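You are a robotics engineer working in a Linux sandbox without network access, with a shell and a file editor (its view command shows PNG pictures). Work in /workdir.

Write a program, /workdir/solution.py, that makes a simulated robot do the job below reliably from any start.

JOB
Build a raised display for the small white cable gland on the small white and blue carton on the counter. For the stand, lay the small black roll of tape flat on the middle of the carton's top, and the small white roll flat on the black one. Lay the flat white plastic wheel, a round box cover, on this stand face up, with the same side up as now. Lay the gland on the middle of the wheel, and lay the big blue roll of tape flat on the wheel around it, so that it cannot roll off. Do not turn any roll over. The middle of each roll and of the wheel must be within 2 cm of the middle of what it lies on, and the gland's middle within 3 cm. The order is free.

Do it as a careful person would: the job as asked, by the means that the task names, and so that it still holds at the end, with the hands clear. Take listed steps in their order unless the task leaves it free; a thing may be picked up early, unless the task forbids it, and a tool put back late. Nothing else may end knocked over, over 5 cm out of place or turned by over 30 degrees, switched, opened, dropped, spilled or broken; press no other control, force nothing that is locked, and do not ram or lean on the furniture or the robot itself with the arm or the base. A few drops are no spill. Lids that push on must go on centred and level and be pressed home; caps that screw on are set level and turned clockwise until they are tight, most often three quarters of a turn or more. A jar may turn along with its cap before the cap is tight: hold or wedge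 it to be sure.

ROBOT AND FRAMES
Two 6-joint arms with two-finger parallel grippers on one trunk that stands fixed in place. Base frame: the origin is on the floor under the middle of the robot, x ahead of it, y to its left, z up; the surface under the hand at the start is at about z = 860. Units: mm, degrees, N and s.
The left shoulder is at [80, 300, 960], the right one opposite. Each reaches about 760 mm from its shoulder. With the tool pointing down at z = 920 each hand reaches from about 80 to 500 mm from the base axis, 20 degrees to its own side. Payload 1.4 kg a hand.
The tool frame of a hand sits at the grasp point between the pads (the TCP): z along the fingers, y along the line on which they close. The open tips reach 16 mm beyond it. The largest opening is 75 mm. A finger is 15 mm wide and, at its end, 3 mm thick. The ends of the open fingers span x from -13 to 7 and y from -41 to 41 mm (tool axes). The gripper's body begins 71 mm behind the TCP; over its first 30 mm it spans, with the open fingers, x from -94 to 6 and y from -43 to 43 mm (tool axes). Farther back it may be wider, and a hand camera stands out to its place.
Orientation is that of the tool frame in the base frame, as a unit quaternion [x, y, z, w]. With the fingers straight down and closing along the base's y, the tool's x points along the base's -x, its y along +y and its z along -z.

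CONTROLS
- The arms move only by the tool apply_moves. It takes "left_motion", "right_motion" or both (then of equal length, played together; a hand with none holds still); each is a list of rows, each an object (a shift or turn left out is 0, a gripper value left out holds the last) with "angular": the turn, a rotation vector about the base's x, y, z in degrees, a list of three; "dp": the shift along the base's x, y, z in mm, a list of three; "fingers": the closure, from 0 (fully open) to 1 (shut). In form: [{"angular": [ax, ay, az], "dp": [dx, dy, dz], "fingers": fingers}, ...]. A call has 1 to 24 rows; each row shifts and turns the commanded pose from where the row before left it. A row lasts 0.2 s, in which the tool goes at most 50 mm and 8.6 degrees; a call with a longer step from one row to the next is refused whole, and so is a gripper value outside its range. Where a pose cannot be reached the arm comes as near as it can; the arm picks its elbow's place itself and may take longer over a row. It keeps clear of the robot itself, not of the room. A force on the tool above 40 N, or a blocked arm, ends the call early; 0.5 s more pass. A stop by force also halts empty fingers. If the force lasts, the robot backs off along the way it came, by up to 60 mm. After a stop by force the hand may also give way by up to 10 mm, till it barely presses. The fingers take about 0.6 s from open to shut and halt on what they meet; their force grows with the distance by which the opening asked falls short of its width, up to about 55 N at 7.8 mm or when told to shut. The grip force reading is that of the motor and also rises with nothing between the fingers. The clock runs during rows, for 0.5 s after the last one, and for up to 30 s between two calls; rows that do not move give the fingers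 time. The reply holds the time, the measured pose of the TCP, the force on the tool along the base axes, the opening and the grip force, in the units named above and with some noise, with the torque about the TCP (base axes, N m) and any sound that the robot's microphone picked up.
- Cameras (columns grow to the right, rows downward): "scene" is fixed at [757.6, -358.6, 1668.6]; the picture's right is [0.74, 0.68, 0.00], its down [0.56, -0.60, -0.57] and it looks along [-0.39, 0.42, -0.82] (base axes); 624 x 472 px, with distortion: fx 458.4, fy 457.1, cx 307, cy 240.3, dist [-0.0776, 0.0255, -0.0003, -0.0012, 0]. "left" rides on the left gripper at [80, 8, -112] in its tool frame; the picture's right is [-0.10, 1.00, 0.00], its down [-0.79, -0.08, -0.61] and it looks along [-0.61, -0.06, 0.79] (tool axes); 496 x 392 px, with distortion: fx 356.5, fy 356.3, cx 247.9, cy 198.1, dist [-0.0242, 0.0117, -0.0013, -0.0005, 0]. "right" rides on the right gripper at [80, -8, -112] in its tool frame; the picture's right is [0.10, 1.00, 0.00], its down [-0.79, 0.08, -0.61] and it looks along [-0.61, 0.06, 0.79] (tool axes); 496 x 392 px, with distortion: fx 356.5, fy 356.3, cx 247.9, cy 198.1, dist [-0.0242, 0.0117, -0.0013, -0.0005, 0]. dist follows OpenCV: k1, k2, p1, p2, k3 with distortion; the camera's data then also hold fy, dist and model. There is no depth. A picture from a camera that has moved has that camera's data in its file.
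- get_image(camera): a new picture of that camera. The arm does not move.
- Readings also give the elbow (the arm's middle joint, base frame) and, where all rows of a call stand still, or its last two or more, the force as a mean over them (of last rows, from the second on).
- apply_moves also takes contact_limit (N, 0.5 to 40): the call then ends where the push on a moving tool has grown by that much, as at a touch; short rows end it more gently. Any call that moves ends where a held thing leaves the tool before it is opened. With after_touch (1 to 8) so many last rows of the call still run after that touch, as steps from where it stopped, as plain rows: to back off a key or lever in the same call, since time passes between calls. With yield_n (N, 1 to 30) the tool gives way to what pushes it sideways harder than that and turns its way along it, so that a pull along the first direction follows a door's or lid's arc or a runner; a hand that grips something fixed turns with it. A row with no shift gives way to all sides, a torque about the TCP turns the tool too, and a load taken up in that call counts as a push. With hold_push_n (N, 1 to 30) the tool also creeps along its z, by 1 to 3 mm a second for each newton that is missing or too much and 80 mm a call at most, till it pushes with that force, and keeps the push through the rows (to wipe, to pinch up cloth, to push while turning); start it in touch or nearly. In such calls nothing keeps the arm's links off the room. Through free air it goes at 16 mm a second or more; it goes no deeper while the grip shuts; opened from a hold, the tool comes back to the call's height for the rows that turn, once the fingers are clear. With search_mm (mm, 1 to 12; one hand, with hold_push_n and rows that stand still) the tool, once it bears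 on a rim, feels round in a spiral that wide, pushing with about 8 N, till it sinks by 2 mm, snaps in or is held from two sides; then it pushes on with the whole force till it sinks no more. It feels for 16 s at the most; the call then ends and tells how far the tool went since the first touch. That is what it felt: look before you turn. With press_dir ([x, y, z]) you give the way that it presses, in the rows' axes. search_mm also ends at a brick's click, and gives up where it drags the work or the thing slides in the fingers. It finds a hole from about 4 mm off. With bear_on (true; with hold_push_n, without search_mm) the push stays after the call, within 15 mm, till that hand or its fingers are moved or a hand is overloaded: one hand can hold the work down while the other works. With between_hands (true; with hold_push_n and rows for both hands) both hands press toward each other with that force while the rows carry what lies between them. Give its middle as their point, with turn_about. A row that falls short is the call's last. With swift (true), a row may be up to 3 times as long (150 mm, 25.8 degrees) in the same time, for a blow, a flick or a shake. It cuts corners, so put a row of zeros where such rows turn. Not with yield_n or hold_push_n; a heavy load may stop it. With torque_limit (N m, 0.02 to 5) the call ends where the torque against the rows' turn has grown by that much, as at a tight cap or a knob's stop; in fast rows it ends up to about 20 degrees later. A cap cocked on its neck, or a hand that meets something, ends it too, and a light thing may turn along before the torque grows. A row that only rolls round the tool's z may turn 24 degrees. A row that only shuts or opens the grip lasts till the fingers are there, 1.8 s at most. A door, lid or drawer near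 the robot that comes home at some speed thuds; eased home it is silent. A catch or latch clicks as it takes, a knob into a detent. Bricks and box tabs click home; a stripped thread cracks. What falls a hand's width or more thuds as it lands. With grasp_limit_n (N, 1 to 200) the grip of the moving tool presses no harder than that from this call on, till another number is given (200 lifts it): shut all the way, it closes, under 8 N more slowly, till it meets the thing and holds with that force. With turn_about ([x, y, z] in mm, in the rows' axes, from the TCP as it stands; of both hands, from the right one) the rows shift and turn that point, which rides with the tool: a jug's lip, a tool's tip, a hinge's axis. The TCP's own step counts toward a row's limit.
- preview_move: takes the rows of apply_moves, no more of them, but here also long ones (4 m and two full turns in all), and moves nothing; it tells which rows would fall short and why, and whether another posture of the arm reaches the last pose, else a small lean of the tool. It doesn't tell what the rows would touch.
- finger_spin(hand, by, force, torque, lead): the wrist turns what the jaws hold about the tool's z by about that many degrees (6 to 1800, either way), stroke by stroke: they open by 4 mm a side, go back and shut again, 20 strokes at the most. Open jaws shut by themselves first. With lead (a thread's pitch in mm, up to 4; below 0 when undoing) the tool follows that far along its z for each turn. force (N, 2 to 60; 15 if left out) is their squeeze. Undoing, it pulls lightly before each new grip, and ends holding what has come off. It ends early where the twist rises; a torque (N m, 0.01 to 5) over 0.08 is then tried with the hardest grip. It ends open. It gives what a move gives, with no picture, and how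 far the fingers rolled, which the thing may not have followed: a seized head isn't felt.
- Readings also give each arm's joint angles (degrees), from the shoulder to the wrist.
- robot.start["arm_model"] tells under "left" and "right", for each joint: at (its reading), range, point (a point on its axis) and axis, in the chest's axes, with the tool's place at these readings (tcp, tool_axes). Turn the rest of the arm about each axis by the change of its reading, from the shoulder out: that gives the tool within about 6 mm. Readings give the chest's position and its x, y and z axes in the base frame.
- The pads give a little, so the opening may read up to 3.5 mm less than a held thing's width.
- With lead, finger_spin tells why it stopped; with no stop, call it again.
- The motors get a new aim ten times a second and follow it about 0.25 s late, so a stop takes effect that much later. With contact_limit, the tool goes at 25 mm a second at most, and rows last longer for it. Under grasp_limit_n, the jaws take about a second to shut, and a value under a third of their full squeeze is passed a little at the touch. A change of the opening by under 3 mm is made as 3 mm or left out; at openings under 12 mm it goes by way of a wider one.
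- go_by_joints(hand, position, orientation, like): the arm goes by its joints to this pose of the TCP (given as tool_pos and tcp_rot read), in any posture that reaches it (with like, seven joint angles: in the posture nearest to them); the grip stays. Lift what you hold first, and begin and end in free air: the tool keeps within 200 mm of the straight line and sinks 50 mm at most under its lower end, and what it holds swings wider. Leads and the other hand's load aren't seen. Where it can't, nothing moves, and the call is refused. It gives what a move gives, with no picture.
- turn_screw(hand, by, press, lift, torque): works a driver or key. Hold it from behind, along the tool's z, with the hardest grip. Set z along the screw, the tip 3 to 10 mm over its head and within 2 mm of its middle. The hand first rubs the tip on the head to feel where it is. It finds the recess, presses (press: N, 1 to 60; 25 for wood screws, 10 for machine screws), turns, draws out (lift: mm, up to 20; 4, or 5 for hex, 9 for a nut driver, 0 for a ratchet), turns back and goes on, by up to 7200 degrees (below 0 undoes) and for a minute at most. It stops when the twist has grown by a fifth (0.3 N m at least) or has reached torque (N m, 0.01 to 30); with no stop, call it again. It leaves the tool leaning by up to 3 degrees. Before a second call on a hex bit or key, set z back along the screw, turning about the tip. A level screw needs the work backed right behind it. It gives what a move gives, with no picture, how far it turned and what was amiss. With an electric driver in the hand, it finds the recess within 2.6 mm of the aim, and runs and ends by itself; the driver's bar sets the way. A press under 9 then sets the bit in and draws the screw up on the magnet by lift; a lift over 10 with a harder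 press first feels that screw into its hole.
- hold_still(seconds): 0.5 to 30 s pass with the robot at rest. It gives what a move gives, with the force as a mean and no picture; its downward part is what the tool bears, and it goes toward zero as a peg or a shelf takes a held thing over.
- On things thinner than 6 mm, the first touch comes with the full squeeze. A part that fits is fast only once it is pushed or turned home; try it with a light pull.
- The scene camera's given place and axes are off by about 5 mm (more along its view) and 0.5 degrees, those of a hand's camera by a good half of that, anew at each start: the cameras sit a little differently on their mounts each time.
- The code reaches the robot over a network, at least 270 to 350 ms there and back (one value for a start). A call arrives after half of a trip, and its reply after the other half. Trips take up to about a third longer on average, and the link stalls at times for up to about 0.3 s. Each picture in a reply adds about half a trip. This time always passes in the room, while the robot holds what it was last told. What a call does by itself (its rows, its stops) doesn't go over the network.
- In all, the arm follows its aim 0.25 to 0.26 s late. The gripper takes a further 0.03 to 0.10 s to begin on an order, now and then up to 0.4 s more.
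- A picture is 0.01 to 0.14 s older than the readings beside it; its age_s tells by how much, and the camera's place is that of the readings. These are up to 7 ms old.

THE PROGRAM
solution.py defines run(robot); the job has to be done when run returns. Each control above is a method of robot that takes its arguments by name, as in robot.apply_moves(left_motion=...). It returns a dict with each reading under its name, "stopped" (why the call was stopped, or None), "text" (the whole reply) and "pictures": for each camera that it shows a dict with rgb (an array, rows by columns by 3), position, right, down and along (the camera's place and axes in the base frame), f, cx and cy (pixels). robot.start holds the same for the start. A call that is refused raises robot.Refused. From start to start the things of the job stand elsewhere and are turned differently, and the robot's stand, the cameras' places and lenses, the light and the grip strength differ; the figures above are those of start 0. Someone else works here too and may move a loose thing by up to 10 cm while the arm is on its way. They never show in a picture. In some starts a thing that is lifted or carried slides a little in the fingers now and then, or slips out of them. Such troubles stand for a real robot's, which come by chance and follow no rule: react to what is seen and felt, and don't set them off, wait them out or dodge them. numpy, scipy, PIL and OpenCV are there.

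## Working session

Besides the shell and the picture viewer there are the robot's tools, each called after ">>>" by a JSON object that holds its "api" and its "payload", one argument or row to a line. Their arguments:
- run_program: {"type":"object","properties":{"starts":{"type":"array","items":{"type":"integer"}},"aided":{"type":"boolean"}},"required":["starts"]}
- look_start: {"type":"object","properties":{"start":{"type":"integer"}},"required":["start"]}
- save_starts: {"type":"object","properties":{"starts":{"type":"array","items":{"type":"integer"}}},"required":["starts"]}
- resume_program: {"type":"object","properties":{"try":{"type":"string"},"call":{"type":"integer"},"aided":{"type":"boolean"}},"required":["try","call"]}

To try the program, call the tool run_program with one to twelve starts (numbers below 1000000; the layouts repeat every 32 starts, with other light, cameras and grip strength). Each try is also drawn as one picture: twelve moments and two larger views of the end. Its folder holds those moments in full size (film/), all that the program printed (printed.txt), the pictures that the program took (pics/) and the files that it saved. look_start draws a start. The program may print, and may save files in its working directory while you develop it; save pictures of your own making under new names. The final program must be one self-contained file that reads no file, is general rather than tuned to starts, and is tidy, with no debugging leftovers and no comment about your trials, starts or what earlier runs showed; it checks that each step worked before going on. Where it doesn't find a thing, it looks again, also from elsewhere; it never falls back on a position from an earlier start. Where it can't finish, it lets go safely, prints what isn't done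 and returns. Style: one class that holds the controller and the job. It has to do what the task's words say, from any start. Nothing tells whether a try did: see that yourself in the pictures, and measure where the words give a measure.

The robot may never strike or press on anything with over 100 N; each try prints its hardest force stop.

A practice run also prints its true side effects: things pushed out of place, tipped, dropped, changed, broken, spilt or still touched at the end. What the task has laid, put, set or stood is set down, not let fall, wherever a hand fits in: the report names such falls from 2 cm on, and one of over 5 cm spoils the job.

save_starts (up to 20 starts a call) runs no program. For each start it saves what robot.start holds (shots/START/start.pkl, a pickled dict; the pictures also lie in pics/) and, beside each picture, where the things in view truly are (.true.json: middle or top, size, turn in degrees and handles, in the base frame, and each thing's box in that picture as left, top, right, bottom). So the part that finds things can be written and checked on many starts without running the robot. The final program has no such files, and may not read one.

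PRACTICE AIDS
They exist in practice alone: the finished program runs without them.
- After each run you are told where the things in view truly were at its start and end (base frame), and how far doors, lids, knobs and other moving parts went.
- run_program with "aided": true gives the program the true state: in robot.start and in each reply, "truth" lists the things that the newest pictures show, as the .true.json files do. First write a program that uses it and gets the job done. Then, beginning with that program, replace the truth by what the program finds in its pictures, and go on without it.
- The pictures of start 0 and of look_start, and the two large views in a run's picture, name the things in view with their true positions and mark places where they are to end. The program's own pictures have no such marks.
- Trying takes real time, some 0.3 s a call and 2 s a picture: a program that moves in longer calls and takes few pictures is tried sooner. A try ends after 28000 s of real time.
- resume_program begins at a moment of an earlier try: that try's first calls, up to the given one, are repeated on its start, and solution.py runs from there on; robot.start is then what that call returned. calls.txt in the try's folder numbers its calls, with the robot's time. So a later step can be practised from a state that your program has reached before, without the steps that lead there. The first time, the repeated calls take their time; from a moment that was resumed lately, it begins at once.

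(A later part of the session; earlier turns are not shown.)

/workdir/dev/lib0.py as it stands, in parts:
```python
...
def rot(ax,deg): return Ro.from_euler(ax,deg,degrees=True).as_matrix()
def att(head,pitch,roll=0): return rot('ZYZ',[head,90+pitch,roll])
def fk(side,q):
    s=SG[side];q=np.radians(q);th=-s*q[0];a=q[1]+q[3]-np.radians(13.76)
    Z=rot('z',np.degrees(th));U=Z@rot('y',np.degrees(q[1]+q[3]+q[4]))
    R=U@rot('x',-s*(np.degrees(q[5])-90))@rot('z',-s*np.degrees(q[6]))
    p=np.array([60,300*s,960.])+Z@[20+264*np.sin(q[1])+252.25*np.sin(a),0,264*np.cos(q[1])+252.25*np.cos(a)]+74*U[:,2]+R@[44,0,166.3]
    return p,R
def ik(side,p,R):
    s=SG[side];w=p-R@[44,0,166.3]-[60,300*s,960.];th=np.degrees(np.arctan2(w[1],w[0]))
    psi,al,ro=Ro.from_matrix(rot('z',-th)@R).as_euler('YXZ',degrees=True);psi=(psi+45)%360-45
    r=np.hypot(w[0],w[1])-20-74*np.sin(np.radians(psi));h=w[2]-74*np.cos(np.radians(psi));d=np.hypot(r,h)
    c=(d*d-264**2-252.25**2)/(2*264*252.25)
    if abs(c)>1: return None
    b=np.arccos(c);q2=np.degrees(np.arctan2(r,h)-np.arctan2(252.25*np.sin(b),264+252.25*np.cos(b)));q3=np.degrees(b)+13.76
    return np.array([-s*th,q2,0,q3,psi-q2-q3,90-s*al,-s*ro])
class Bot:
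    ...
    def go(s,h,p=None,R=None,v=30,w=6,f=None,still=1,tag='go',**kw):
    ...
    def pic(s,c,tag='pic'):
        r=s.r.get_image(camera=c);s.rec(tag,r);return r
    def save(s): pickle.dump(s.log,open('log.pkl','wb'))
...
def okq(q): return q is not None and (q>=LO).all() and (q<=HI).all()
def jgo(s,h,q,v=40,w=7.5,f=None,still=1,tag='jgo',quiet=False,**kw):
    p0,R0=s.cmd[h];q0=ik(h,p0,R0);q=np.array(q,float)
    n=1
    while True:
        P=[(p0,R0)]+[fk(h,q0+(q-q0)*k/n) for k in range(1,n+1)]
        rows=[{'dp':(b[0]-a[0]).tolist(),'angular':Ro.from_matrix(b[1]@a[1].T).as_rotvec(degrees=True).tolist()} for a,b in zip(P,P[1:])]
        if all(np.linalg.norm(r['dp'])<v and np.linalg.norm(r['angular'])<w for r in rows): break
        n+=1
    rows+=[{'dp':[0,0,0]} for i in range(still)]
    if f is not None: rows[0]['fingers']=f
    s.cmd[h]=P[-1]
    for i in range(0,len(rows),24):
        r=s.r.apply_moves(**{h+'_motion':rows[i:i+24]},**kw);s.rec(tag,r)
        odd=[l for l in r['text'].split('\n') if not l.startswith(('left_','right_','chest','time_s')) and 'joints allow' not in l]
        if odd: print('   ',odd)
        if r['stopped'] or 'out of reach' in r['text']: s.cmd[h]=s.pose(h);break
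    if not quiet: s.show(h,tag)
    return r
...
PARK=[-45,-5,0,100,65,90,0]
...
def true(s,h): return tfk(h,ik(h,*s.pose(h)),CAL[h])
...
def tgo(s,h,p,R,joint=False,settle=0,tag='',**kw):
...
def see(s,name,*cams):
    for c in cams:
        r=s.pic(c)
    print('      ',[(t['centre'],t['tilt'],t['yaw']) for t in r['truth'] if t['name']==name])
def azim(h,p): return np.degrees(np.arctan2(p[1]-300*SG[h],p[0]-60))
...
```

View /workdir/viz/a.png

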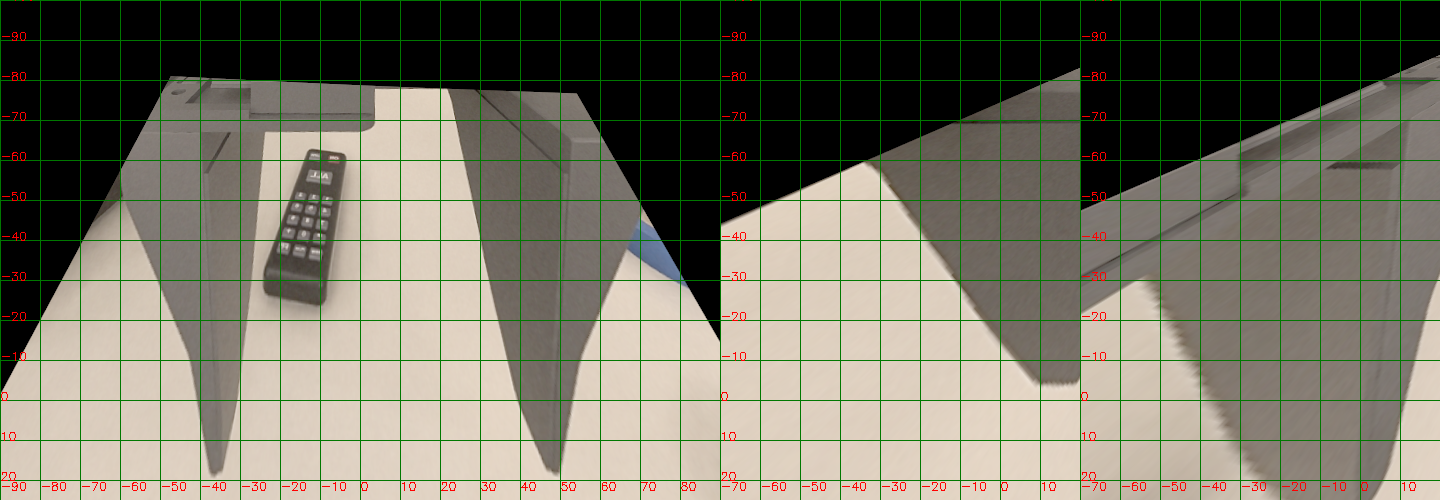

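>>> {"api": "run_program", "payload": {
  "starts": [2],
  "aided": true
}}

```text
start 2: the program ran to its end; ended at 133 s after 92 calls; force stops 0; side effects: none; picture: runs/005_start2/film.png
truly, at the start (base frame, mm): insulating tape middle [474.0, 46.0, 869.0], turned -146.0 degrees; network plug box middle [581.0, 24.0, 890.0], turned -85.0 degrees; insulating tape middle [455.0, 187.0, 869.0], turned 12.0 degrees; white junction box cover middle [420.0, -120.0, 863.0], turned -90.0 degrees; cable gland middle [568.0, 200.0, 870.0], turned -91.0 degrees; masking tape middle [581.0, -168.0, 872.0], turned -153.0 degrees; gland nut middle [538.0, 201.0, 868.0], turned -91.0 degrees; remote control middle [555.0, -406.0, 871.0], turned -92.0 degrees; remote all views button middle [580.0, -407.0, 882.0], slid to -0.0 (shut 0.0, open 2.0); remote power button middle [610.0, -397.0, 882.0], slid to -0.0 (shut 0.0, open 2.0); remote view button middle [610.0, -419.0, 882.0], slid to -0.0 (shut 0.0, open 2.0); left cupboard left door middle [372.0, 343.0, 448.0], turned to 0.0 degrees (shut 0.0, open 95.0)
truly, at the end (base frame, mm): insulating tape middle [581.0, 22.0, 929.0], turned -143.0 degrees; network plug box middle [581.0, 24.0, 890.0], turned -85.0 degrees; insulating tape middle [581.0, 25.0, 948.0], turned 0.0 degrees; white junction box cover middle [384.0, -118.0, 863.0], turned -94.0 degrees; cable gland middle [568.0, 200.0, 870.0], turned -91.0 degrees; masking tape middle [551.0, -229.0, 872.0], turned -153.0 degrees; remote forward button middle [499.0, -417.0, 882.0], slid to -0.0 (shut 0.0, open 1.0); remote play button middle [499.0, -404.0, 882.0], slid to -0.0 (shut 0.0, open 1.0); remote plus button middle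 [512.0, -417.0, 882.0], slid to -0.0 (shut 0.0, open 1.0); remote zero button middle [512.0, -404.0, 882.0], slid to -0.0 (shut 0.0, open 1.0); remote nine button middle [525.0, -418.0, 882.0], slid to -0.0 (shut 0.0, open 1.0); remote eight button middle [525.0, -405.0, 882.0], slid to -0.0 (shut 0.0, open 1.0); remote six button middle [538.0, -418.0, 882.0], slid to -0.0 (shut 0.0, open 1.0); remote three button middle [551.0, -419.0, 882.0], slid to -0.0 (shut 0.0, open 1.0); remote control middle [555.0, -406.0, 871.0], turned -92.0 degrees; remote all views button middle [580.0, -407.0, 882.0], slid to -0.0 (shut 0.0, open 2.0)
truly, parts that move: remote all views button slides from 0 (shut) to 2 (open) mm: -0 at the start, -0 to -0 on the way, -0 at the end; remote power button slides from 0 (shut) to 2 (open) mm: -0 at the start, -0 to -0 on the way, -0 at the end; remote view button slides from 0 (shut) to 2 (open) mm: -0 at the start, -0 to -0 on the way, -0 at the end; left cupboard left door turns from 0 (shut) to 95 (open) degrees: 0 at the start, 0 to 0 on the way, 0 at the end; remote forward button slides from 0 (shut) to 1 (open) mm: -0 at the start, -0 to -0 on the way, -0 at the end; remote play button slides from 0 (shut) to 1 (open) mm: -0 at the start, -0 to -0 on the way, -0 at the end; remote plus button slides from 0 (shut) to 1 (open) mm: -0 at the start, -0 to -0 on the way, -0 at the end; remote zero button slides from 0 (shut) to 1 (open) mm: -0 at the start, -0 to -0 on the way, -0 at the end

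89 l cam 905 [539.9 330.  910.4] e [-0.1  0.   5.4] [ 0.  -0.1 -0.2] F [3.0, 0.4, 0.5] g 75.0 0.0
90 l cam 900 [540.2 330.2 905.5] e [0.2 0.2 5.5] [ 0.  -0.1 -0.2] F [0.5, 0.3, 2.6] g 75.0 0.0
92 l cam 895 [540.4 330.4 900.3] e [0.4 0.4 5.3] [ 0.  -0.1 -0.2] F [-0.6, -0.2, 2.0] g 75.0 0.0
93 l cam 890 [540.4 330.4 897.1] e [0.4 0.4 7.1] [ 0.  -0.1 -0.2] F [-1.1, -1.1, 5.4] g 75.0 0.1
STOP stopped in row 2 (left hand): the arm was blocked (hand on something outside); the commanded pose is now the measured one
94 l cam 885 [540.3 330.9 897.6] e [ 0.3  0.9 12.6] [ 0.1 -0.2 -0.2] F [-0.4, 0.5, 1.1] g 75.0 0.0
96 l  [540.1 331.3 984.5] e [0.1 1.3 4.5] [0.  0.2 0. ] F [0.0, -0.1, -2.7] g 75.0 0.1
    ['stops so far: 1']
99.4 l jgo [ 264.8  502.3 1029.3] e [ 1.8 -0.7  8.7] [-0.2 -0.1 -0.4] F [-0.8, -1.6, -2.7] g 75.0 0.1 q [-44.8  -4.5  97.5  67.   89.7  -0.2]
    ['stops so far: 1']
104 r  [ 465.1 -120.4  947.5] e [ 0.1 -0.4  0.5] [0.2 0.1 0.6] F [-4.3, -2.3, -2.4] g 68.0 0.0
107 r down 890 [ 483.2 -117.3  892.6] e [-1.8  2.7  2.6] [0.2 0.1 0.2] F [-2.6, -1.1, -0.3] g 68.0 0.0
108 r down 882 [ 484.6 -117.3  886.5] e [-0.4  2.7  4.5] [0.3 0.  0.3] F [1.6, 0.3, 1.1] g 68.0 0.0
109 r down 879 [ 484.9 -116.9  884.7] e [-0.1  3.1  5.7] [0.4 0.  0.3] F [-0.2, 1.1, 1.4] g 68.0 0.1
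110 r down 876 [ 485.6 -116.9  882.3] e [0.6 3.1 6.3] [0.3 0.  0.3] F [0.4, 0.4, 1.8] g 68.0 0.1
112 r down 873 [ 485.6 -117.   878.6] e [0.6 3.  5.6] [0.3 0.  0.3] F [1.0, 0.5, 1.2] g 68.0 0.0
113 r down 870 [ 485.7 -117.2  878. ] e [0.7 2.8 8. ] [0.3 0.  0.3] F [0.8, 0.7, 2.8] g 68.0 0.1
117 r  [ 485.8 -119.5  878.6] e [0.8 0.5 1.6] [0.2 0.1 0.2] F [1.2, 0.9, 1.9] g 68.0 0.1
120 r pull [ 475.4 -117.   878.6] e [15.4  3.   1.6] [ 0.6 -2.4  0.4] F [6.6, 2.4, 1.9] g 68.0 0.0
       [([420.0, -120.0, 863.0], 0, -90.0)]
122 r pull [ 453.6 -118.9  878.5] e [13.6  1.1  1.5] [ 0.1 -2.1 -0.2] F [7.1, 1.2, 1.4] g 68.0 0.2
       [([406.0, -117.0, 863.0], 0, -93.0)]
125 r pull [ 434.9 -118.9  878.4] e [14.9  1.1  1.4] [ 0.1 -2.1 -0.3] F [5.1, 0.6, 2.3] g 68.0 0.1
       [([387.0, -117.0, 863.0], 0, -94.0)]
127 r  [ 432.8 -119.8  878.3] e [2.8 0.2 1.3] [-0.3 -0.8 -0.1] F [-4.2, -1.8, 0.1] g 68.0 0.0
129 r  [ 430.3 -121.2  975.9] e [ 0.3 -1.2 -4.1] [-0.7  0.6  0.1] F [-3.9, -2.1, -2.1] g 68.0 0.0
    ['stops so far: 1']
132.7 r jgo [ 265.3 -500.9 1019.9] e [ 2.3  2.1 -0.7] [ 0.4  1.  -0. ] F [2.8, -1.8, 2.1] g 68.0 0.2 q [-44.   -4.2  99.2  65.8  90.8   0.8]
       [([384.0, -118.0, 863.0], 0, -94.0)]
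```

```bash
cd /workdir; head -52 runs/005_start2/printed.txt | cut -c1-170; cat > dev/showpics.py <<'E'
import pickle,numpy as np,cv2,sys
L=pickle.load(open(sys.argv[1]+'/log.pkl','rb'))
ims=[]
for i,e in enumerate(L[1:],1):
    for c,p in e[1]['pictures'].items():
        im=p['rgb'][::-1,::-1,::-1] if c!='scene' else cv2.resize(p['rgb'][:,:,::-1],(496,392));im=im.copy();cv2.putText(im,str(len(ims)),(5,385),0,.6,(0,0,255),2);ims.append(im)
if len(sys.argv)>2: ims=[ims[int(k)] for k in sys.argv[2:]]
while len(ims)%4: ims.append(ims[0]*0)
cv2.imwrite('viz/a.png',np.vstack([np.hstack(ims[i:i+4]) for i in range(0,len(ims),4)]))
E
python3 dev/showpics.py runs/005_start2 0 1 2 3 5 6 7 8 9 10 13 14 15 16 17 19
```

```text
1.7 l go [397.1 297.9 982.7] e [-1.1 -1.  -3.9] [ 0.   0.6 -0.1] F [-3.2, 0.0, -3.2] g 75.0 0.1 q [ 0.4 24.8 73.7 81.7 90.  -0.3]
3.6 r go [ 399.1 -300.4  980.1] e [ 0.2  0.1 -4.8] [-0.   0.6  0.1] F [0.6, 0.4, -1.7] g 75.0 0.1 q [ 0.2 25.2 73.8 81.2 90.4 -0.3]
6.0 r jgo [ 263.9 -503.  1020. ] e [ 0.9  0.  -0.6] [0.2 0.4 0.4] F [2.0, -2.2, 3.0] g 75.0 0.1 q [-44.7  -4.5  99.7  65.3  90.2  -0.1]
9 l hover [443.4  65.8 963. ] e [ 0.1  1.  -6. ] [ 0.5  0.8 -0.1] F [6.2, -4.0, 1.1] g 75.0 0.0
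14 l  [469.8  48.  915.8] e [ 0.9 -1.2  1.8] [-0.1 -0.5 -0.2] F [0.2, 0.6, 2.3] g 75.0 0.0
18 l at [468.6  49.1 878.8] e [-0.3 -0.  -0.2] [-0.  -0.3 -0.2] F [0.0, 0.7, 1.4] g 75.0 0.0
21.5 l go [469.8  43.8 889.6] e [ 0.2 -0.6  5. ] [-0.1 -0.3 -0.2] F [-0.5, 0.7, 1.2] g 60.7 22.9 q [ 31.4  20.1 115.3  -6.   88.3   0.6]
23 l  [465.7  51.2 909.8] e [-3.2  2.  -9.2] [ 0.8  1.1 -0.2] F [-2.5, 1.4, -5.0] g 60.7 23.0
       [([470.0, 49.0, 899.0], 2, -146.0), ([455.0, 187.0, 869.0], 0, 12.0)]
25 l  [463.2  53.3 968.1] e [ -2.5   2.2 -10.9] [0.7 1.2 0. ] F [-2.2, 0.2, -3.8] g 60.7 22.5
28 l  [557.8  36.1 974.8] e [-0.3 -0.   0.8] [ 0.1 -0.1 -0.2] F [-3.8, 2.2, -1.7] g 60.7 22.9
       [([560.0, 33.0, 964.0], 0, -143.0), ([455.0, 187.0, 869.0], 0, 12.0)]
34 l  [577.5  25.9 948.3] e [ 1.8 -1.   1.3] [ 0.1  0.1 -0.3] F [2.1, -0.5, 0.8] g 60.7 23.0
       [([580.0, 22.0, 938.0], 0, -143.0), ([455.0, 187.0, 869.0], 0, 12.0)]
36 l 4 [574.8  26.4 940.2] e [-0.9 -0.4 -2.8] [ 0.5  0.5 -0.2] F [4.0, -2.3, 0.6] g 60.7 21.9
37 l 1 [576.2  25.5 940. ] e [ 0.5 -1.3 -0. ] [ 0.2  0.1 -0.3] F [4.9, -3.5, 2.1] g 60.7 22.0
38 l -2 [576.8  25.3 939.4] e [ 1.2 -1.5  2.4] [-0.  -0.3 -0.3] F [4.0, -2.3, 1.5] g 60.7 22.8
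39 l -5 [577.8  24.5 938.7] e [ 2.1 -2.3  4.7] [-0.2 -0.6 -0.3] F [4.9, -3.0, 1.4] g 60.7 22.9
41.9 l go [578.2  20.9 950.2] e [ 2.  -2.5  5. ] [-0.3 -0.7 -0.3] F [0.5, 0.3, 0.2] g 74.8 0.1 q [27.8 37.  74.8 17.  88.3  0.5]
44 l  [556.7  36.7 978.3] e [ -1.3   0.5 -10.7] [ 0.5  0.7 -0.3] F [1.3, -1.0, -3.6] g 74.8 0.0
       [([581.0, 22.0, 929.0], 0, -143.0), ([455.0, 187.0, 869.0], 0, 12.0)]
47 l hover [418.8 195.6 968.9] e [-1.6 -1.3 -0.1] [ 0.3  0.7 -0.4] F [2.8, -1.5, 1.0] g 74.8 0.0
50 l  [449.4 188.6 914.5] e [ 0.2 -0.1  0.5] [ 0.  -0.1 -0.2] F [0.9, -0.1, 2.4] g 74.8 0.2
55 l at [448.6 188.4 878.6] e [-0.6 -0.2 -0.4] [ 0.1  0.1 -0.2] F [-2.8, 0.8, 1.9] g 74.8 0.2
58.0 l go [452.  183.5 888.3] e [-0.1 -0.8  3.5] [ 0.  -0.4 -0.3] F [-0.3, 0.3, 1.8] g 60.9 22.8 q [ 15.8   5.8 133.9 -10.4  88.4   0.5]
60 l  [445.4 189.3 911.9] e [-3.8  0.6 -7.1] [ 0.3  0.9 -0.3] F [0.0, 0.6, -1.4] g 60.9 22.4
       [([581.0, 22.0, 929.0], 0, -143.0), ([449.0, 187.0, 902.0], 2, 12.0)]
62 l  [441.3 191.2 988.9] e [-4.1  1.9 -9.1] [0.4 1.1 0.2] F [-0.8, -0.4, -2.2] g 60.9 22.3
65 l  [557.5  37.8 993.4] e [-0.5  1.7  0.4] [ 0.1 -0.1 -0.1] F [-5.3, 2.8, -2.6] g 60.9 22.6
       [([581.0, 22.0, 929.0], 0, -143.0), ([560.0, 37.0, 984.0], 0, 0.0)]
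71 l  [577.5  25.8 968.7] e [ 1.8 -1.   2.7] [ 0.1 -0.  -0.2] F [0.6, 0.1, 1.5] g 60.9 23.0
       [([581.0, 22.0, 929.0], 0, -143.0), ([580.0, 26.0, 959.0], 1, 0.0)]
73 l 4 [575.3  27.7 958.4] e [-0.4  0.9 -3.6] [ 0.5  0.6 -0.2] F [5.4, -2.8, 1.7] g 60.9 23.4
74 l 1 [576.1  26.9 958. ] e [ 0.4  0.1 -1. ] [ 0.2  0.  -0.2] F [4.7, -1.8, 1.6] g 60.9 22.8
75 l -2 [577.1  26.4 957.9] e [ 1.4 -0.4  1.9] [ 0.1 -0.2 -0.3] F [7.0, -3.7, 3.6] g 60.9 23.2
76 l -5 [578.6  25.5 957.8] e [ 2.9 -1.3  4.8] [-0.2 -0.6 -0.2] F [5.7, -2.1, 2.0] g 60.9 22.4
78.9 l go [579.2  22.8 969. ] e [ 3.1 -0.7  5. ] [-0.2 -0.8 -0.2] F [-0.5, 1.1, -0.6] g 75.0 0.1 q [27.6 36.5 71.5 20.8 88.3  0.4]
81 l  [559.1  36.9 996.7] e [  1.    0.7 -11.3] [ 0.5  0.8 -0.2] F [-0.5, 0.7, -2.2] g 75.0 0.0
       [([581.0, 22.0, 929.0], 0, -143.0), ([581.0, 25.0, 948.0], 0, 0.0)]
84 l  [538.5 329.9 976.1] e [-1.5 -0.1 -3.9] [-0.   0.8 -0.2] F [5.7, 1.2, 0.8] g 75.0 0.1
86 l cam 920 [539.4 330.6 925.4] e [-0.6  0.6  5.4] [ 0.  -0.3 -0.2] F [-0.4, 0.8, 1.0] g 75.0 0.0
88 l cam 910 [539.1 330.6 914.2] e [-0.9  0.6  4.2] [ 0.  -0.1 -0.2] F [0.4, 0.3, 2.7] g 75.0 0.0
89 l cam 905 [539.9 330.  910.4] e [-0.1  0.   5.4] [ 0.  -0.1 -0.2] F [3.0, 0.4, 0.5] g 75.0 0.0
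90 l cam 900 [540.2 330.2 905.5] e [0.2 0.2 5.5] [ 0.  -0.1 -0.2] F [0.5, 0.3, 2.6] g 75.0 0.0
92 l cam 895 [540.4 330.4 900.3] e [0.4 0.4 5.3] [ 0.  -0.1 -0.2] F [-0.6, -0.2, 2.0] g 75.0 0.0
93 l cam 890 [540.4 330.4 897.1] e [0.4 0.4 7.1] [ 0.  -0.1 -0.2] F [-1.1, -1.1, 5.4] g 75.0 0.1
STOP stopped in row 2 (left hand): the arm was blocked (hand on something outside); the commanded pose is now the measured one
94 l cam 885 [540.3 330.9 897.6] e [ 0.3  0.9 12.6] [ 0.1 -0.2 -0.2] F [-0.4, 0.5, 1.1] g 75.0 0.0
96 l  [540.1 331.3 984.5] e [0.1 1.3 4.5] [0.  0.2 0. ] F [0.0, -0.1, -2.7] g 75.0 0.1
    ['stops so far: 1']
99.4 l jgo [ 264.8  502.3 1029.3] e [ 1.8 -0.7  8.7] [-0.2 -0.1 -0.4] F [-0.8, -1.6, -2.7] g 75.0 0.1 q [-44.8  -4.5  97.5  67.   89.7  -0.2]
    ['stops so far: 1']
```

View /workdir/viz/a.png

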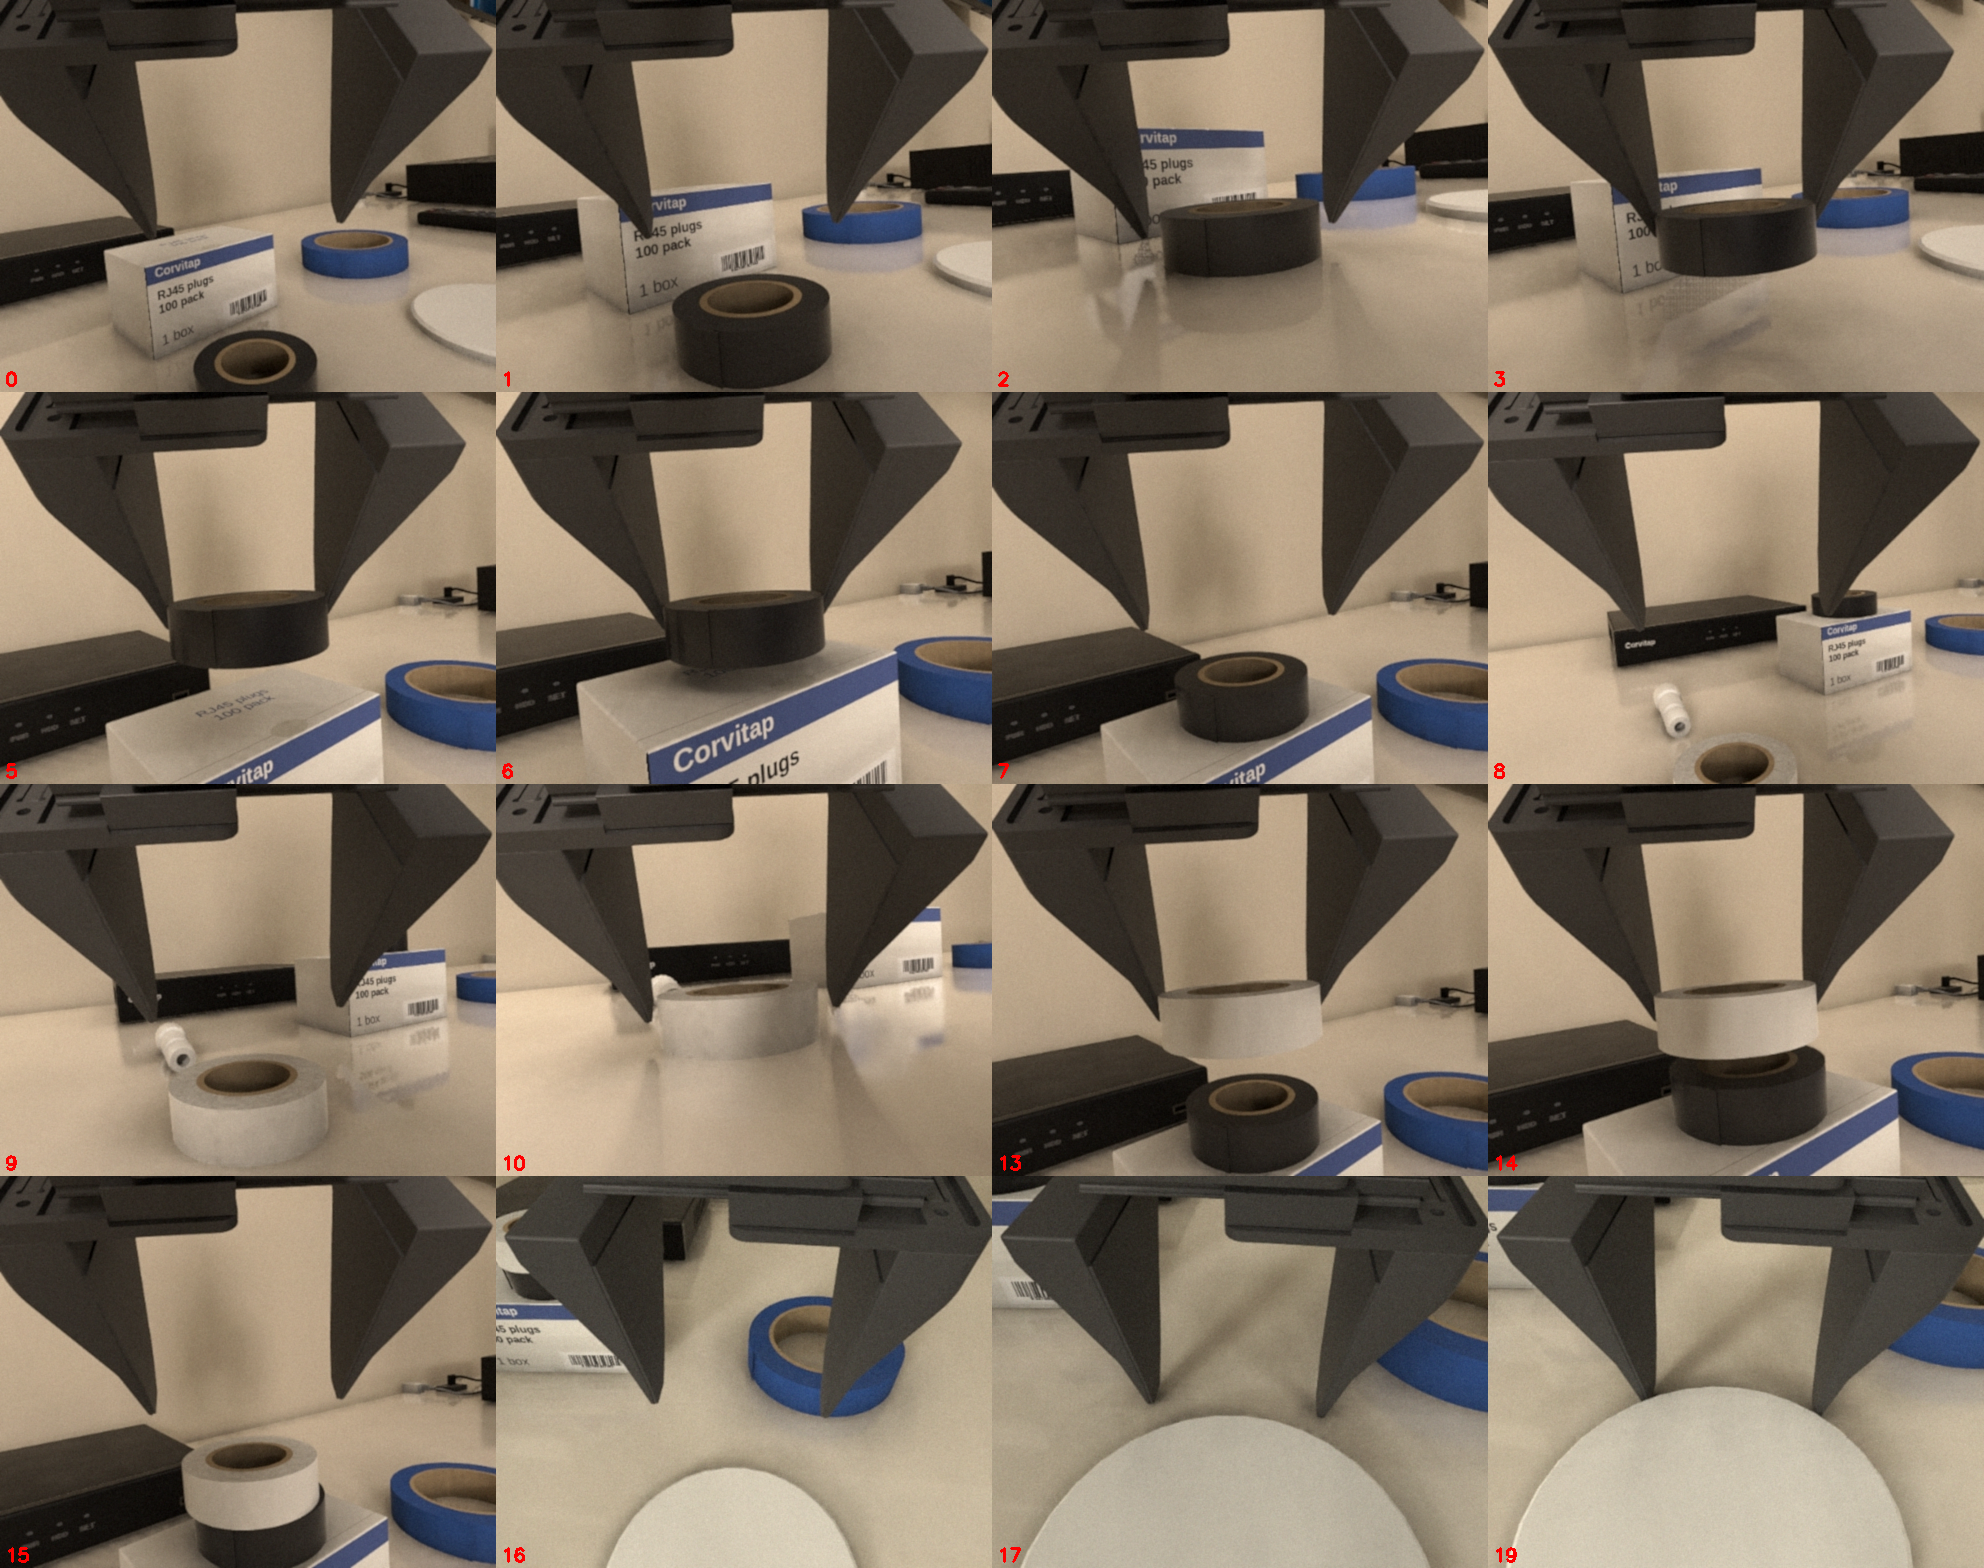

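```bash
cd /workdir; cat > dev/e4.py <<'E'
def run(robot):
    b=Bot(robot);Z=np.array([0,0,1.])
    h='right';R=att(0,80);W=np.array([384,-118,867.])
    b.tgo(h,W+[65,0,80],R,True,f=.1)
    b.tgo(h,[W[0]+62,W[1],872],R,v=15)
    b.tgo(h,[400,W[1],872],R,v=8);b.see('white junction box cover',h)
    b.tgo(h,[425,W[1],880],R);b.tgo(h,[425,W[1],980],R);b.jgo(h,PARK,f=0);b.see('white junction box cover','scene')
    first=True
    for h in('left','right'):
        b.jgo(h,[30,20,0,100,0,90,0])
        for sg in(1,-1):
            for hd in(-80,-60,-45,-30,-15,0,15,30,45,60,80):
                out=[]
                for pi in(0,5,10,15,20,25,30,35):
                    R=att(hd,pi,90*sg);p=np.array([326,-118,866])-16*R[:,2];q=ik(h,p,R)
                    if not okq(q): continue
                    p0,R0=b.cmd[h];q0=ik(h,p0,R0);P=[fk(h,q0+(q-q0)*k/4) for k in range(5)]
                    rows=[{'dp':(y[0]-x[0]).tolist(),'angular':Ro.from_matrix(y[1]@x[1].T).as_rotvec(degrees=True).tolist()} for x,y in zip(P,P[1:])]
                    r=robot.preview_move(**{h+'_motion':rows})
                    if first: print(r);first=False
                    t=r['text'];bad='short' in t and 'row 4' in t
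                    out.append(f'{pi}{"x" if bad else ""}')
                    if bad: lastbad=t
                    else: break
                if out: print(h,sg,hd,out)
        b.jgo(h,PARK)
    print(lastbad)
    b.save()
E
cat dev/lib0.py dev/e4.py > solution.py
```

```text
(no output)
```

>>> {"api": "resume_program", "payload": {
  "try": "005_start2",
  "call": 91,
  "aided": true
}}

```text
start 2: the program ran to its end; ended at 180 s after 43 calls; force stops 0; side effects: none; picture: runs/006_start2/film.png
truly, at the start (base frame, mm): insulating tape middle [474.0, 46.0, 869.0], turned -146.0 degrees; network plug box middle [581.0, 24.0, 890.0], turned -85.0 degrees; insulating tape middle [455.0, 187.0, 869.0], turned 12.0 degrees; white junction box cover middle [420.0, -120.0, 863.0], turned -90.0 degrees; cable gland middle [568.0, 200.0, 870.0], turned -91.0 degrees; masking tape middle [581.0, -168.0, 872.0], turned -153.0 degrees; gland nut middle [538.0, 201.0, 868.0], turned -91.0 degrees; remote control middle [555.0, -406.0, 871.0], turned -92.0 degrees; remote all views button middle [580.0, -407.0, 882.0], slid to -0.0 (shut 0.0, open 2.0); remote power button middle [610.0, -397.0, 882.0], slid to -0.0 (shut 0.0, open 2.0); remote view button middle [610.0, -419.0, 882.0], slid to -0.0 (shut 0.0, open 2.0); left cupboard left door middle [372.0, 343.0, 448.0], turned to 0.0 degrees (shut 0.0, open 95.0)
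truly, at the end (base frame, mm): insulating tape middle [581.0, 22.0, 929.0], turned -143.0 degrees; network plug box middle [581.0, 24.0, 890.0], turned -85.0 degrees; insulating tape middle [581.0, 25.0, 948.0], turned 0.0 degrees; white junction box cover middle [372.0, -116.0, 863.0], turned -96.0 degrees; cable gland middle [568.0, 200.0, 870.0], turned -91.0 degrees; masking tape middle [551.0, -229.0, 872.0], turned -153.0 degrees; remote forward button middle [499.0, -417.0, 882.0], slid to -0.0 (shut 0.0, open 1.0); remote play button middle [499.0, -404.0, 882.0], slid to -0.0 (shut 0.0, open 1.0); remote plus button middle [512.0, -417.0, 882.0], slid to -0.0 (shut 0.0, open 1.0); remote nine button middle [525.0, -418.0, 882.0], slid to -0.0 (shut 0.0, open 1.0); remote six button middle [538.0, -418.0, 882.0], slid to -0.0 (shut 0.0, open 1.0); remote three button middle [551.0, -419.0, 882.0], slid to -0.0 (shut 0.0, open 1.0); remote control middle [555.0, -406.0, 871.0], turned -92.0 degrees; remote all views button middle [580.0, -407.0, 882.0], slid to -0.0 (shut 0.0, open 2.0); remote view button middle [610.0, -419.0, 882.0], slid to -0.0 (shut 0.0, open 2.0); remote power button middle [610.0, -397.0, 882.0], slid to -0.0 (shut 0.0, open 2.0)
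truly, parts that move: remote all views button slides from 0 (shut) to 2 (open) mm: -0 at the start, -0 to -0 on the way, -0 at the end; remote power button slides from 0 (shut) to 2 (open) mm: -0 at the start, -0 to -0 on the way, -0 at the end; remote view button slides from 0 (shut) to 2 (open) mm: -0 at the start, -0 to -0 on the way, -0 at the end; left cupboard left door turns from 0 (shut) to 95 (open) degrees: 0 at the start, 0 to 0 on the way, 0 at the end; left cupboard right door turns from 0 (shut) to 95 (open) degrees: 0 at the start, 0 to 0 on the way, 0 at the end; remote forward button slides from 0 (shut) to 1 (open) mm: -0 at the start, -0 to -0 on the way, -0 at the end; remote play button slides from 0 (shut) to 1 (open) mm: -0 at the start, -0 to -0 on the way, -0 at the end; remote plus button slides from 0 (shut) to 1 (open) mm: -0 at the start, -0 to -0 on the way, -0 at the end
: -88.0, 'tilt': 0, 'foot_top_z': [860.0, 906.0]}, {'name': 'remote control', 'centre': [555.0, -406.0, 871.0], 'size': [50.0, 150.0, 22.0], 'yaw': -92.0, 'tilt': 0, 'foot_top_z': [860.0, 882.0]}, {'name': 'remote all views button', 'centre': [580.0, -407.0, 882.0], 'handles': [[580.0, -407.0, 884.0]], 'moves': 'slides', 'axis': [0.0, 0.0, -1.0], 'now': -0.0, 'shut_open': [0.0, 2.0]}, {'name': 'remote view button', 'centre': [610.0, -419.0, 882.0], 'handles': [[610.0, -419.0, 884.0]], 'moves': 'slides', 'axis': [0.0, 0.0, -1.0], 'now': -0.0, 'shut_open': [0.0, 2.0]}, {'name': 'remote power button', 'centre': [610.0, -397.0, 882.0], 'handles': [[610.0, -397.0, 884.0]], 'moves': 'slides', 'axis': [0.0, 0.0, -1.0], 'now': -0.0, 'shut_open': [0.0, 2.0]}, {'name': 'first camera lead', 'centre': [-160.0, -564.0, 948.0], 'corners': [[-130.0, -646.0, 949.0], [-194.0, -503.0, 949.0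], [-210.0, -506.0, 950.0], [-130.0, -646.0, 949.0]], 'top_z': 950.0}, {'name': 'first dome camera hood', 'centre': [-118.0, -702.0, 994.0], 'size': [114.0, 114.0, 77.0], 'yaw': -90.0, 'tilt': 0, 'foot_top_z': [955.0, 1032.0]}, {'name': 'first dome camera', 'centre': [-118.0, -702.0, 953.0], 'size': [112.0, 112.0, 16.0], 'yaw': -90.0, 'tilt': 0, 'foot_top_z': [945.0, 960.0]}], 'pictures': {}}
left 1 -80 ['10']
left 1 -60 ['10']
left 1 -45 ['10']
left 1 -30 ['5x', '10']
left 1 -15 ['0x', '5x', '10']
left 1 0 ['0x', '5x', '10']
left 1 15 ['15']
left -1 -80 ['5']
left -1 -60 ['10']
left -1 -45 ['10']
left -1 -30 ['10']
left -1 -15 ['5x', '10']
left -1 0 ['5x']
    ['stops so far: 1']
165.8 l jgo [ 263.   506.4 1020.4] e [-0.   3.4 -0.2] [ 0.1  0.2 -0.1] F [2.9, 4.4, 3.6] g 75.0 0.0 q [-45.3  -4.4  99.5  65.   90.1  -0.5]
    ['stops so far: 1']
170.7 r jgo [523.  -35.2 984.6] e [-3.4 -4.5  5.3] [ 0.4 -0.5  0.1] F [-2.0, -1.5, 0.4] g 75.0 0.0 q [ 29.6  18.3 101.4  -0.4  89.5  -0.2]
right 1 45 ['30']
right 1 60 ['15']
right 1 80 ['5']
right -1 -60 ['35']
right -1 -45 ['20']
right -1 -30 ['5']
right -1 -15 ['5x', '10']
right -1 0 ['10']
right -1 15 ['15']
right -1 30 ['35']
right -1 60 ['35']
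    ['stops so far: 1']
179.9 r jgo [ 263.7 -507.7 1021. ] e [ 0.7 -4.7  0.4] [-0.5 -0.6  0.3] F [2.4, -1.6, 1.5] g 75.0 0.0 q [-45.7  -4.9  99.9  64.2  89.6  -0.9]
right hand would fall short: row 4 (row 4: the arm would meet the robot's body; short by 11.0 mm and 3.0 degrees; no clear posture reaches the last pose from here; it does with the tool turned by [2.0, 10.0, -11.0] degrees about the base axes)
```

```bash
cd /workdir; sed -i "s/and 'joints allow' not in l\]/and 'joints allow' not in l and 'so far' not in l]/" dev/lib0.py; cat > dev/e5.py <<'E'
def run(robot):
    b=Bot(robot);Z=np.array([0,0,1.]);N='white junction box cover'
    h='right';R=att(0,80);W=np.array([372,-116,867.])
    b.tgo(h,W+[65,0,80],R,True,f=.1)
    b.tgo(h,[W[0]+62,W[1],872],R,v=15)
    b.tgo(h,[394,W[1],876],R,v=8);b.see(N,h)
    b.tgo(h,[425,W[1],880],R);b.tgo(h,[425,W[1],980],R);b.jgo(h,PARK,f=0);b.see(N,'scene')
    W=np.array([t['centre'] for t in b.last['truth'] if t['name']==N][0])
    h='left';R=att(-30,15,90);z=R[:,2]
    tip=W+[-36,0,0];g=tip-16*z;g[2]=876
    b.jgo(h,[30,10,0,100,20,90,0])
    b.tgo(h,g-35*z+110*Z,R,True,tag='high');b.pic(h)
    b.tgo(h,g-35*z,R,v=20,settle=2,tag='pre');b.pic(h)
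    b.tgo(h,g,R,v=10,settle=3,tag='at');b.see(N,'scene',h)
    b.go(h,f=1,still=5,grasp_limit_n=10);b.see(N,h)
    b.tgo(h,g+30*Z,R,v=6,tag='lift');b.see(N,h)
    b.go(h,f=1,still=3,grasp_limit_n=45)
    b.tgo(h,g+110*Z+[30,0,0],R,v=15,tag='lift');b.see(N,'scene',h)
    C=np.array([581,25,961.5]);R=att(azim(h,C),0,90)
    def off():
        w=np.array([t['centre'] for t in b.last['truth'] if t['name']==N][0]);p,T=b.true(h);print('   in hand',T.T@(w-p));return T.T@(w-p)
    o=off()
    b.tgo(h,C-R@o+35*Z-60*R[:,2],R,True,v=20,w=4,settle=1);b.see(N,'scene',h);o=off()
    b.tgo(h,C-R@o+20*Z,R,v=10,settle=2);b.see(N,'scene',h)
    b.tgo(h,C-R@o-4*Z,R,v=5);b.see(N,h)
    b.go(h,f=.7,still=3);b.see(N,h)
    b.tgo(h,C-R@o-50*R[:,2],R,v=10);b.see(N,h)
    b.tgo(h,C-R@o-90*R[:,2]+50*Z,R);b.jgo(h,PARK,f=0)
    # blue roll
    N='masking tape';b.see(N,'scene');B=np.array([t['centre'] for t in b.last['truth'] if t['name']==N][0]);h='right'
    hd=azim(h,B)+5;R=att(hd,40);g=np.array([*B[:2],879])+47*R[:,1]-6*rot('z',hd)[:,0]
    b.tgo(h,g+80*Z,R,True,f=.35);b.pic(h)
    b.tgo(h,g+35*Z,R,settle=2);b.pic(h)
    b.tgo(h,g,R,v=10,settle=3,tag='at');b.see(N,h)
    b.go(h,f=1,still=5,grasp_limit_n=45);b.see(N,h)
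    b.tgo(h,g+140*Z,R,v=15,tag='lift');b.see(N,'scene',h);o=off()
    hd=azim(h,C)+5;R=att(hd,40);C=np.array([581,25,977.5])
    b.tgo(h,C-R@o+30*Z,R,True,v=20,settle=2);b.see(N,'scene',h);o=off()
    b.tgo(h,C-R@o+10*Z,R,v=5,settle=2);b.see(N,h)
    b.tgo(h,C-R@o-6*Z,R,v=5);b.see(N,h)
    b.go(h,f=.55,still=3);b.tgo(h,C-R@o+50*Z,R,v=10);b.see(N,h);b.jgo(h,PARK,f=0)
    # gland
    N='cable gland';h='left';G=np.array([560,200,869.5]);R=att(-1,45);g=G+[-6,0,9]
    b.tgo(h,g+70*Z-[30,0,0],R,True,f=.4);b.pic(h)
    b.tgo(h,g+30*Z,R,settle=2);b.pic(h)
    b.tgo(h,g,R,v=10,settle=3,tag='at');b.see(N,h)
    b.go(h,f=1,still=5,grasp_limit_n=25)
    b.tgo(h,g+150*Z,R,v=15,tag='lift');b.see(N,h);o=off()-R.T@[8,0,0]
    R=att(azim(h,C),45);C=np.array([581,25,975.5])
    b.tgo(h,C-R@o+45*Z,R,True,v=20,settle=2);b.see(N,'scene',h)
    b.tgo(h,C-R@o+22*Z,R,v=10,settle=2);b.see(N,h)
    b.tgo(h,C-R@o-4*Z,R,v=5);b.see(N,h)
    b.go(h,f=.6,still=3);b.tgo(h,C-R@o+60*Z,R,v=10);b.see(N,h);b.jgo(h,PARK);b.see(N,'scene')
    b.save()
E
cat dev/lib0.py dev/e5.py > solution.py
```

```text
(no output)
```

>>> {"api": "resume_program", "payload": {
  "try": "006_start2",
  "call": 100,
  "aided": true
}}

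```text
start 2: the program crashed; ended at 203 s after 28 calls; force stops 0; side effects: white box/cap on the floor; white box/cap was dropped, not set down; picture: runs/007_start2/film.png
truly, at the start (base frame, mm): insulating tape middle [474.0, 46.0, 869.0], turned -146.0 degrees; network plug box middle [581.0, 24.0, 890.0], turned -85.0 degrees; insulating tape middle [455.0, 187.0, 869.0], turned 12.0 degrees; white junction box cover middle [420.0, -120.0, 863.0], turned -90.0 degrees; cable gland middle [568.0, 200.0, 870.0], turned -91.0 degrees; masking tape middle [581.0, -168.0, 872.0], turned -153.0 degrees; gland nut middle [538.0, 201.0, 868.0], turned -91.0 degrees; remote control middle [555.0, -406.0, 871.0], turned -92.0 degrees; remote all views button middle [580.0, -407.0, 882.0], slid to -0.0 (shut 0.0, open 2.0); remote power button middle [610.0, -397.0, 882.0], slid to -0.0 (shut 0.0, open 2.0); remote view button middle [610.0, -419.0, 882.0], slid to -0.0 (shut 0.0, open 2.0); left cupboard left door middle [372.0, 343.0, 448.0], turned to 0.0 degrees (shut 0.0, open 95.0)
truly, at the end (base frame, mm): insulating tape middle [581.0, 22.0, 929.0], turned -143.0 degrees; network plug box middle [581.0, 24.0, 890.0], turned -85.0 degrees; insulating tape middle [581.0, 25.0, 948.0], turned 0.0 degrees; cable gland middle [568.0, 200.0, 870.0], turned -91.0 degrees; masking tape middle [551.0, -229.0, 872.0], turned -153.0 degrees; remote forward button middle [499.0, -417.0, 882.0], slid to -0.0 (shut 0.0, open 1.0); remote play button middle [499.0, -404.0, 882.0], slid to -0.0 (shut 0.0, open 1.0); remote rewind button middle [499.0, -391.0, 882.0], slid to -0.0 (shut 0.0, open 1.0); remote plus button middle [512.0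, -417.0, 882.0], slid to -0.0 (shut 0.0, open 1.0); remote zero button middle [512.0, -404.0, 882.0], slid to -0.0 (shut 0.0, open 1.0); remote minus button middle [512.0, -392.0, 882.0], slid to -0.0 (shut 0.0, open 1.0); remote nine button middle [525.0, -418.0, 882.0], slid to -0.0 (shut 0.0, open 1.0); remote seven button middle [525.0, -392.0, 882.0], slid to -0.0 (shut 0.0, open 1.0); remote six button middle [538.0, -418.0, 882.0], slid to -0.0 (shut 0.0, open 1.0); remote five button middle [538.0, -405.0, 882.0], slid to -0.0 (shut 0.0, open 1.0); remote four button middle [538.0, -392.0, 882.0], slid to -0.0 (shut 0.0, open 1.0)
truly, parts that move: remote all views button slides from 0 (shut) to 2 (open) mm: -0 at the start, -0 to -0 on the way, -0 at the end; remote power button slides from 0 (shut) to 2 (open) mm: -0 at the start, -0 to -0 on the way, -0 at the end; remote view button slides from 0 (shut) to 2 (open) mm: -0 at the start, -0 to -0 on the way, -0 at the end; left cupboard left door turns from 0 (shut) to 95 (open) degrees: 0 at the start, 0 to 0 on the way, 0 at the end; left cupboard right door turns from 0 (shut) to 95 (open) degrees: 0 at the start, 0 to 0 on the way, 0 at the end; remote forward button slides from 0 (shut) to 1 (open) mm: -0 at the start, -0 to -0 on the way, -0 at the end; remote play button slides from 0 (shut) to 1 (open) mm: -0 at the start, -0 to -0 on the way, -0 at the end; remote rewind button slides from 0 (shut) to 1 (open) mm: -0 at the start, -0 to -0 on the way, -0 at the end
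158 r  [ 435.3 -115.6  947.6] e [-1.7  0.4  0.6] [ 0.7 -1.   0.2] F [-4.4, -2.5, -1.3] g 68.0 0.0
160 r  [ 434.5 -114.4  878.2] e [0.5 1.6 6.2] [ 0.8 -1.2  0.2] F [2.0, 0.1, 3.4] g 68.0 0.1
162 r  [ 407.4 -113.9  878.4] e [13.4  2.1  2.4] [ 0.4 -3.4  0.1] F [5.4, 1.7, 1.4] g 68.0 0.0
       [([361.0, -112.0, 863.0], 0, -99.0)]
164 r  [ 424.2 -116.   882.1] e [-0.8  0.   2.1] [ 0.1 -1.3 -0.1] F [-4.1, -2.8, -1.2] g 68.0 0.0
166 r  [ 422.7 -117.4  975.5] e [-2.3 -1.4 -4.5] [-0.4 -0.3 -0.1] F [-1.4, 0.0, -1.6] g 68.0 0.0
170.0 r jgo [ 262.5 -503.8 1021.6] e [-0.5 -0.8  1. ] [ 0.  -0.1 -0.1] F [1.8, -1.6, 2.0] g 75.0 0.1 q [-45.3  -5.1  99.9  65.   89.9  -0.1]
       [([358.0, -112.0, 863.0], 0, -99.0)]
172.1 l jgo [471.4  62.7 995.3] e [ 2.3 -1.1 -9.1] [ 0.5  0.6 -0. ] F [-2.0, 1.8, -2.4] g 75.0 0.1 q [ 30.   11.2 100.3  19.2  90.   -0.1]
176 l high [279.5 -90.  991.8] e [ 0.1 -2.7 -3.3] [0.1 0.3 0.1] F [1.3, -3.8, 0.2] g 75.0 0.0
181 l pre [280.1 -90.4 898.9] e [ 0.8 -3.1 13.8] [-0.2  0.   0.1] F [0.3, -1.1, 2.7] g 75.0 0.0
186 l at [ 308.7 -104.7  876. ] e [ 0.1 -0.4 -0. ] [-0.1  0.1  0.4] F [-1.0, 0.6, 1.6] g 75.0 0.0
       [([324.0, -97.0, 5.0], 179, -167.0)]
193.4 l go [ 303.1 -112.   881.6] e [ 1.5 -6.  34.7] [ 0.2 -0.1  0.2] F [-0.4, -1.0, -0.1] g 0.0 0.1 q [ 77.3  38.2 126.8 -56.  134.2 -73.6]
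       []
197 l lift [ 310.  -108.2  930.4] e [ 1.4 -3.9 24.4] [0.9 0.  0.2] F [0.4, -0.3, -2.8] g 0.0 0.1
       []
199.6 l go [ 304.7 -115.4  937.4] e [ 1.5 -3.5 24.1] [1.  0.  0.2] F [-0.1, 0.8, -2.0] g 0.0 0.2 q [ 77.2  27.7 124.7 -42.5 134.2 -73.6]
202 l lift [ 340.6 -109.5 1011.2] e [ 2.  -5.3 25.2] [0.6 0.2 0.6] F [-1.5, 0.4, -1.9] g 0.0 0.0
       []
Traceback (most recent call last):
  File "solution.py", line 126, in run
    o=off()
  File "solution.py", line 125, in off
    w=np.array([t['centre'] for t in b.last['truth'] if t['name']==N][0]);p,T=b.true(h);print('   in hand',T.T@(w-p));return T.T@(w-p)
               ~~~~~~~~~~~~~~~~~~~~~~~~~~~~~~~~~~~~~~~~~~~~~~~~~~~~~~^^^
IndexError: list index out of range
```

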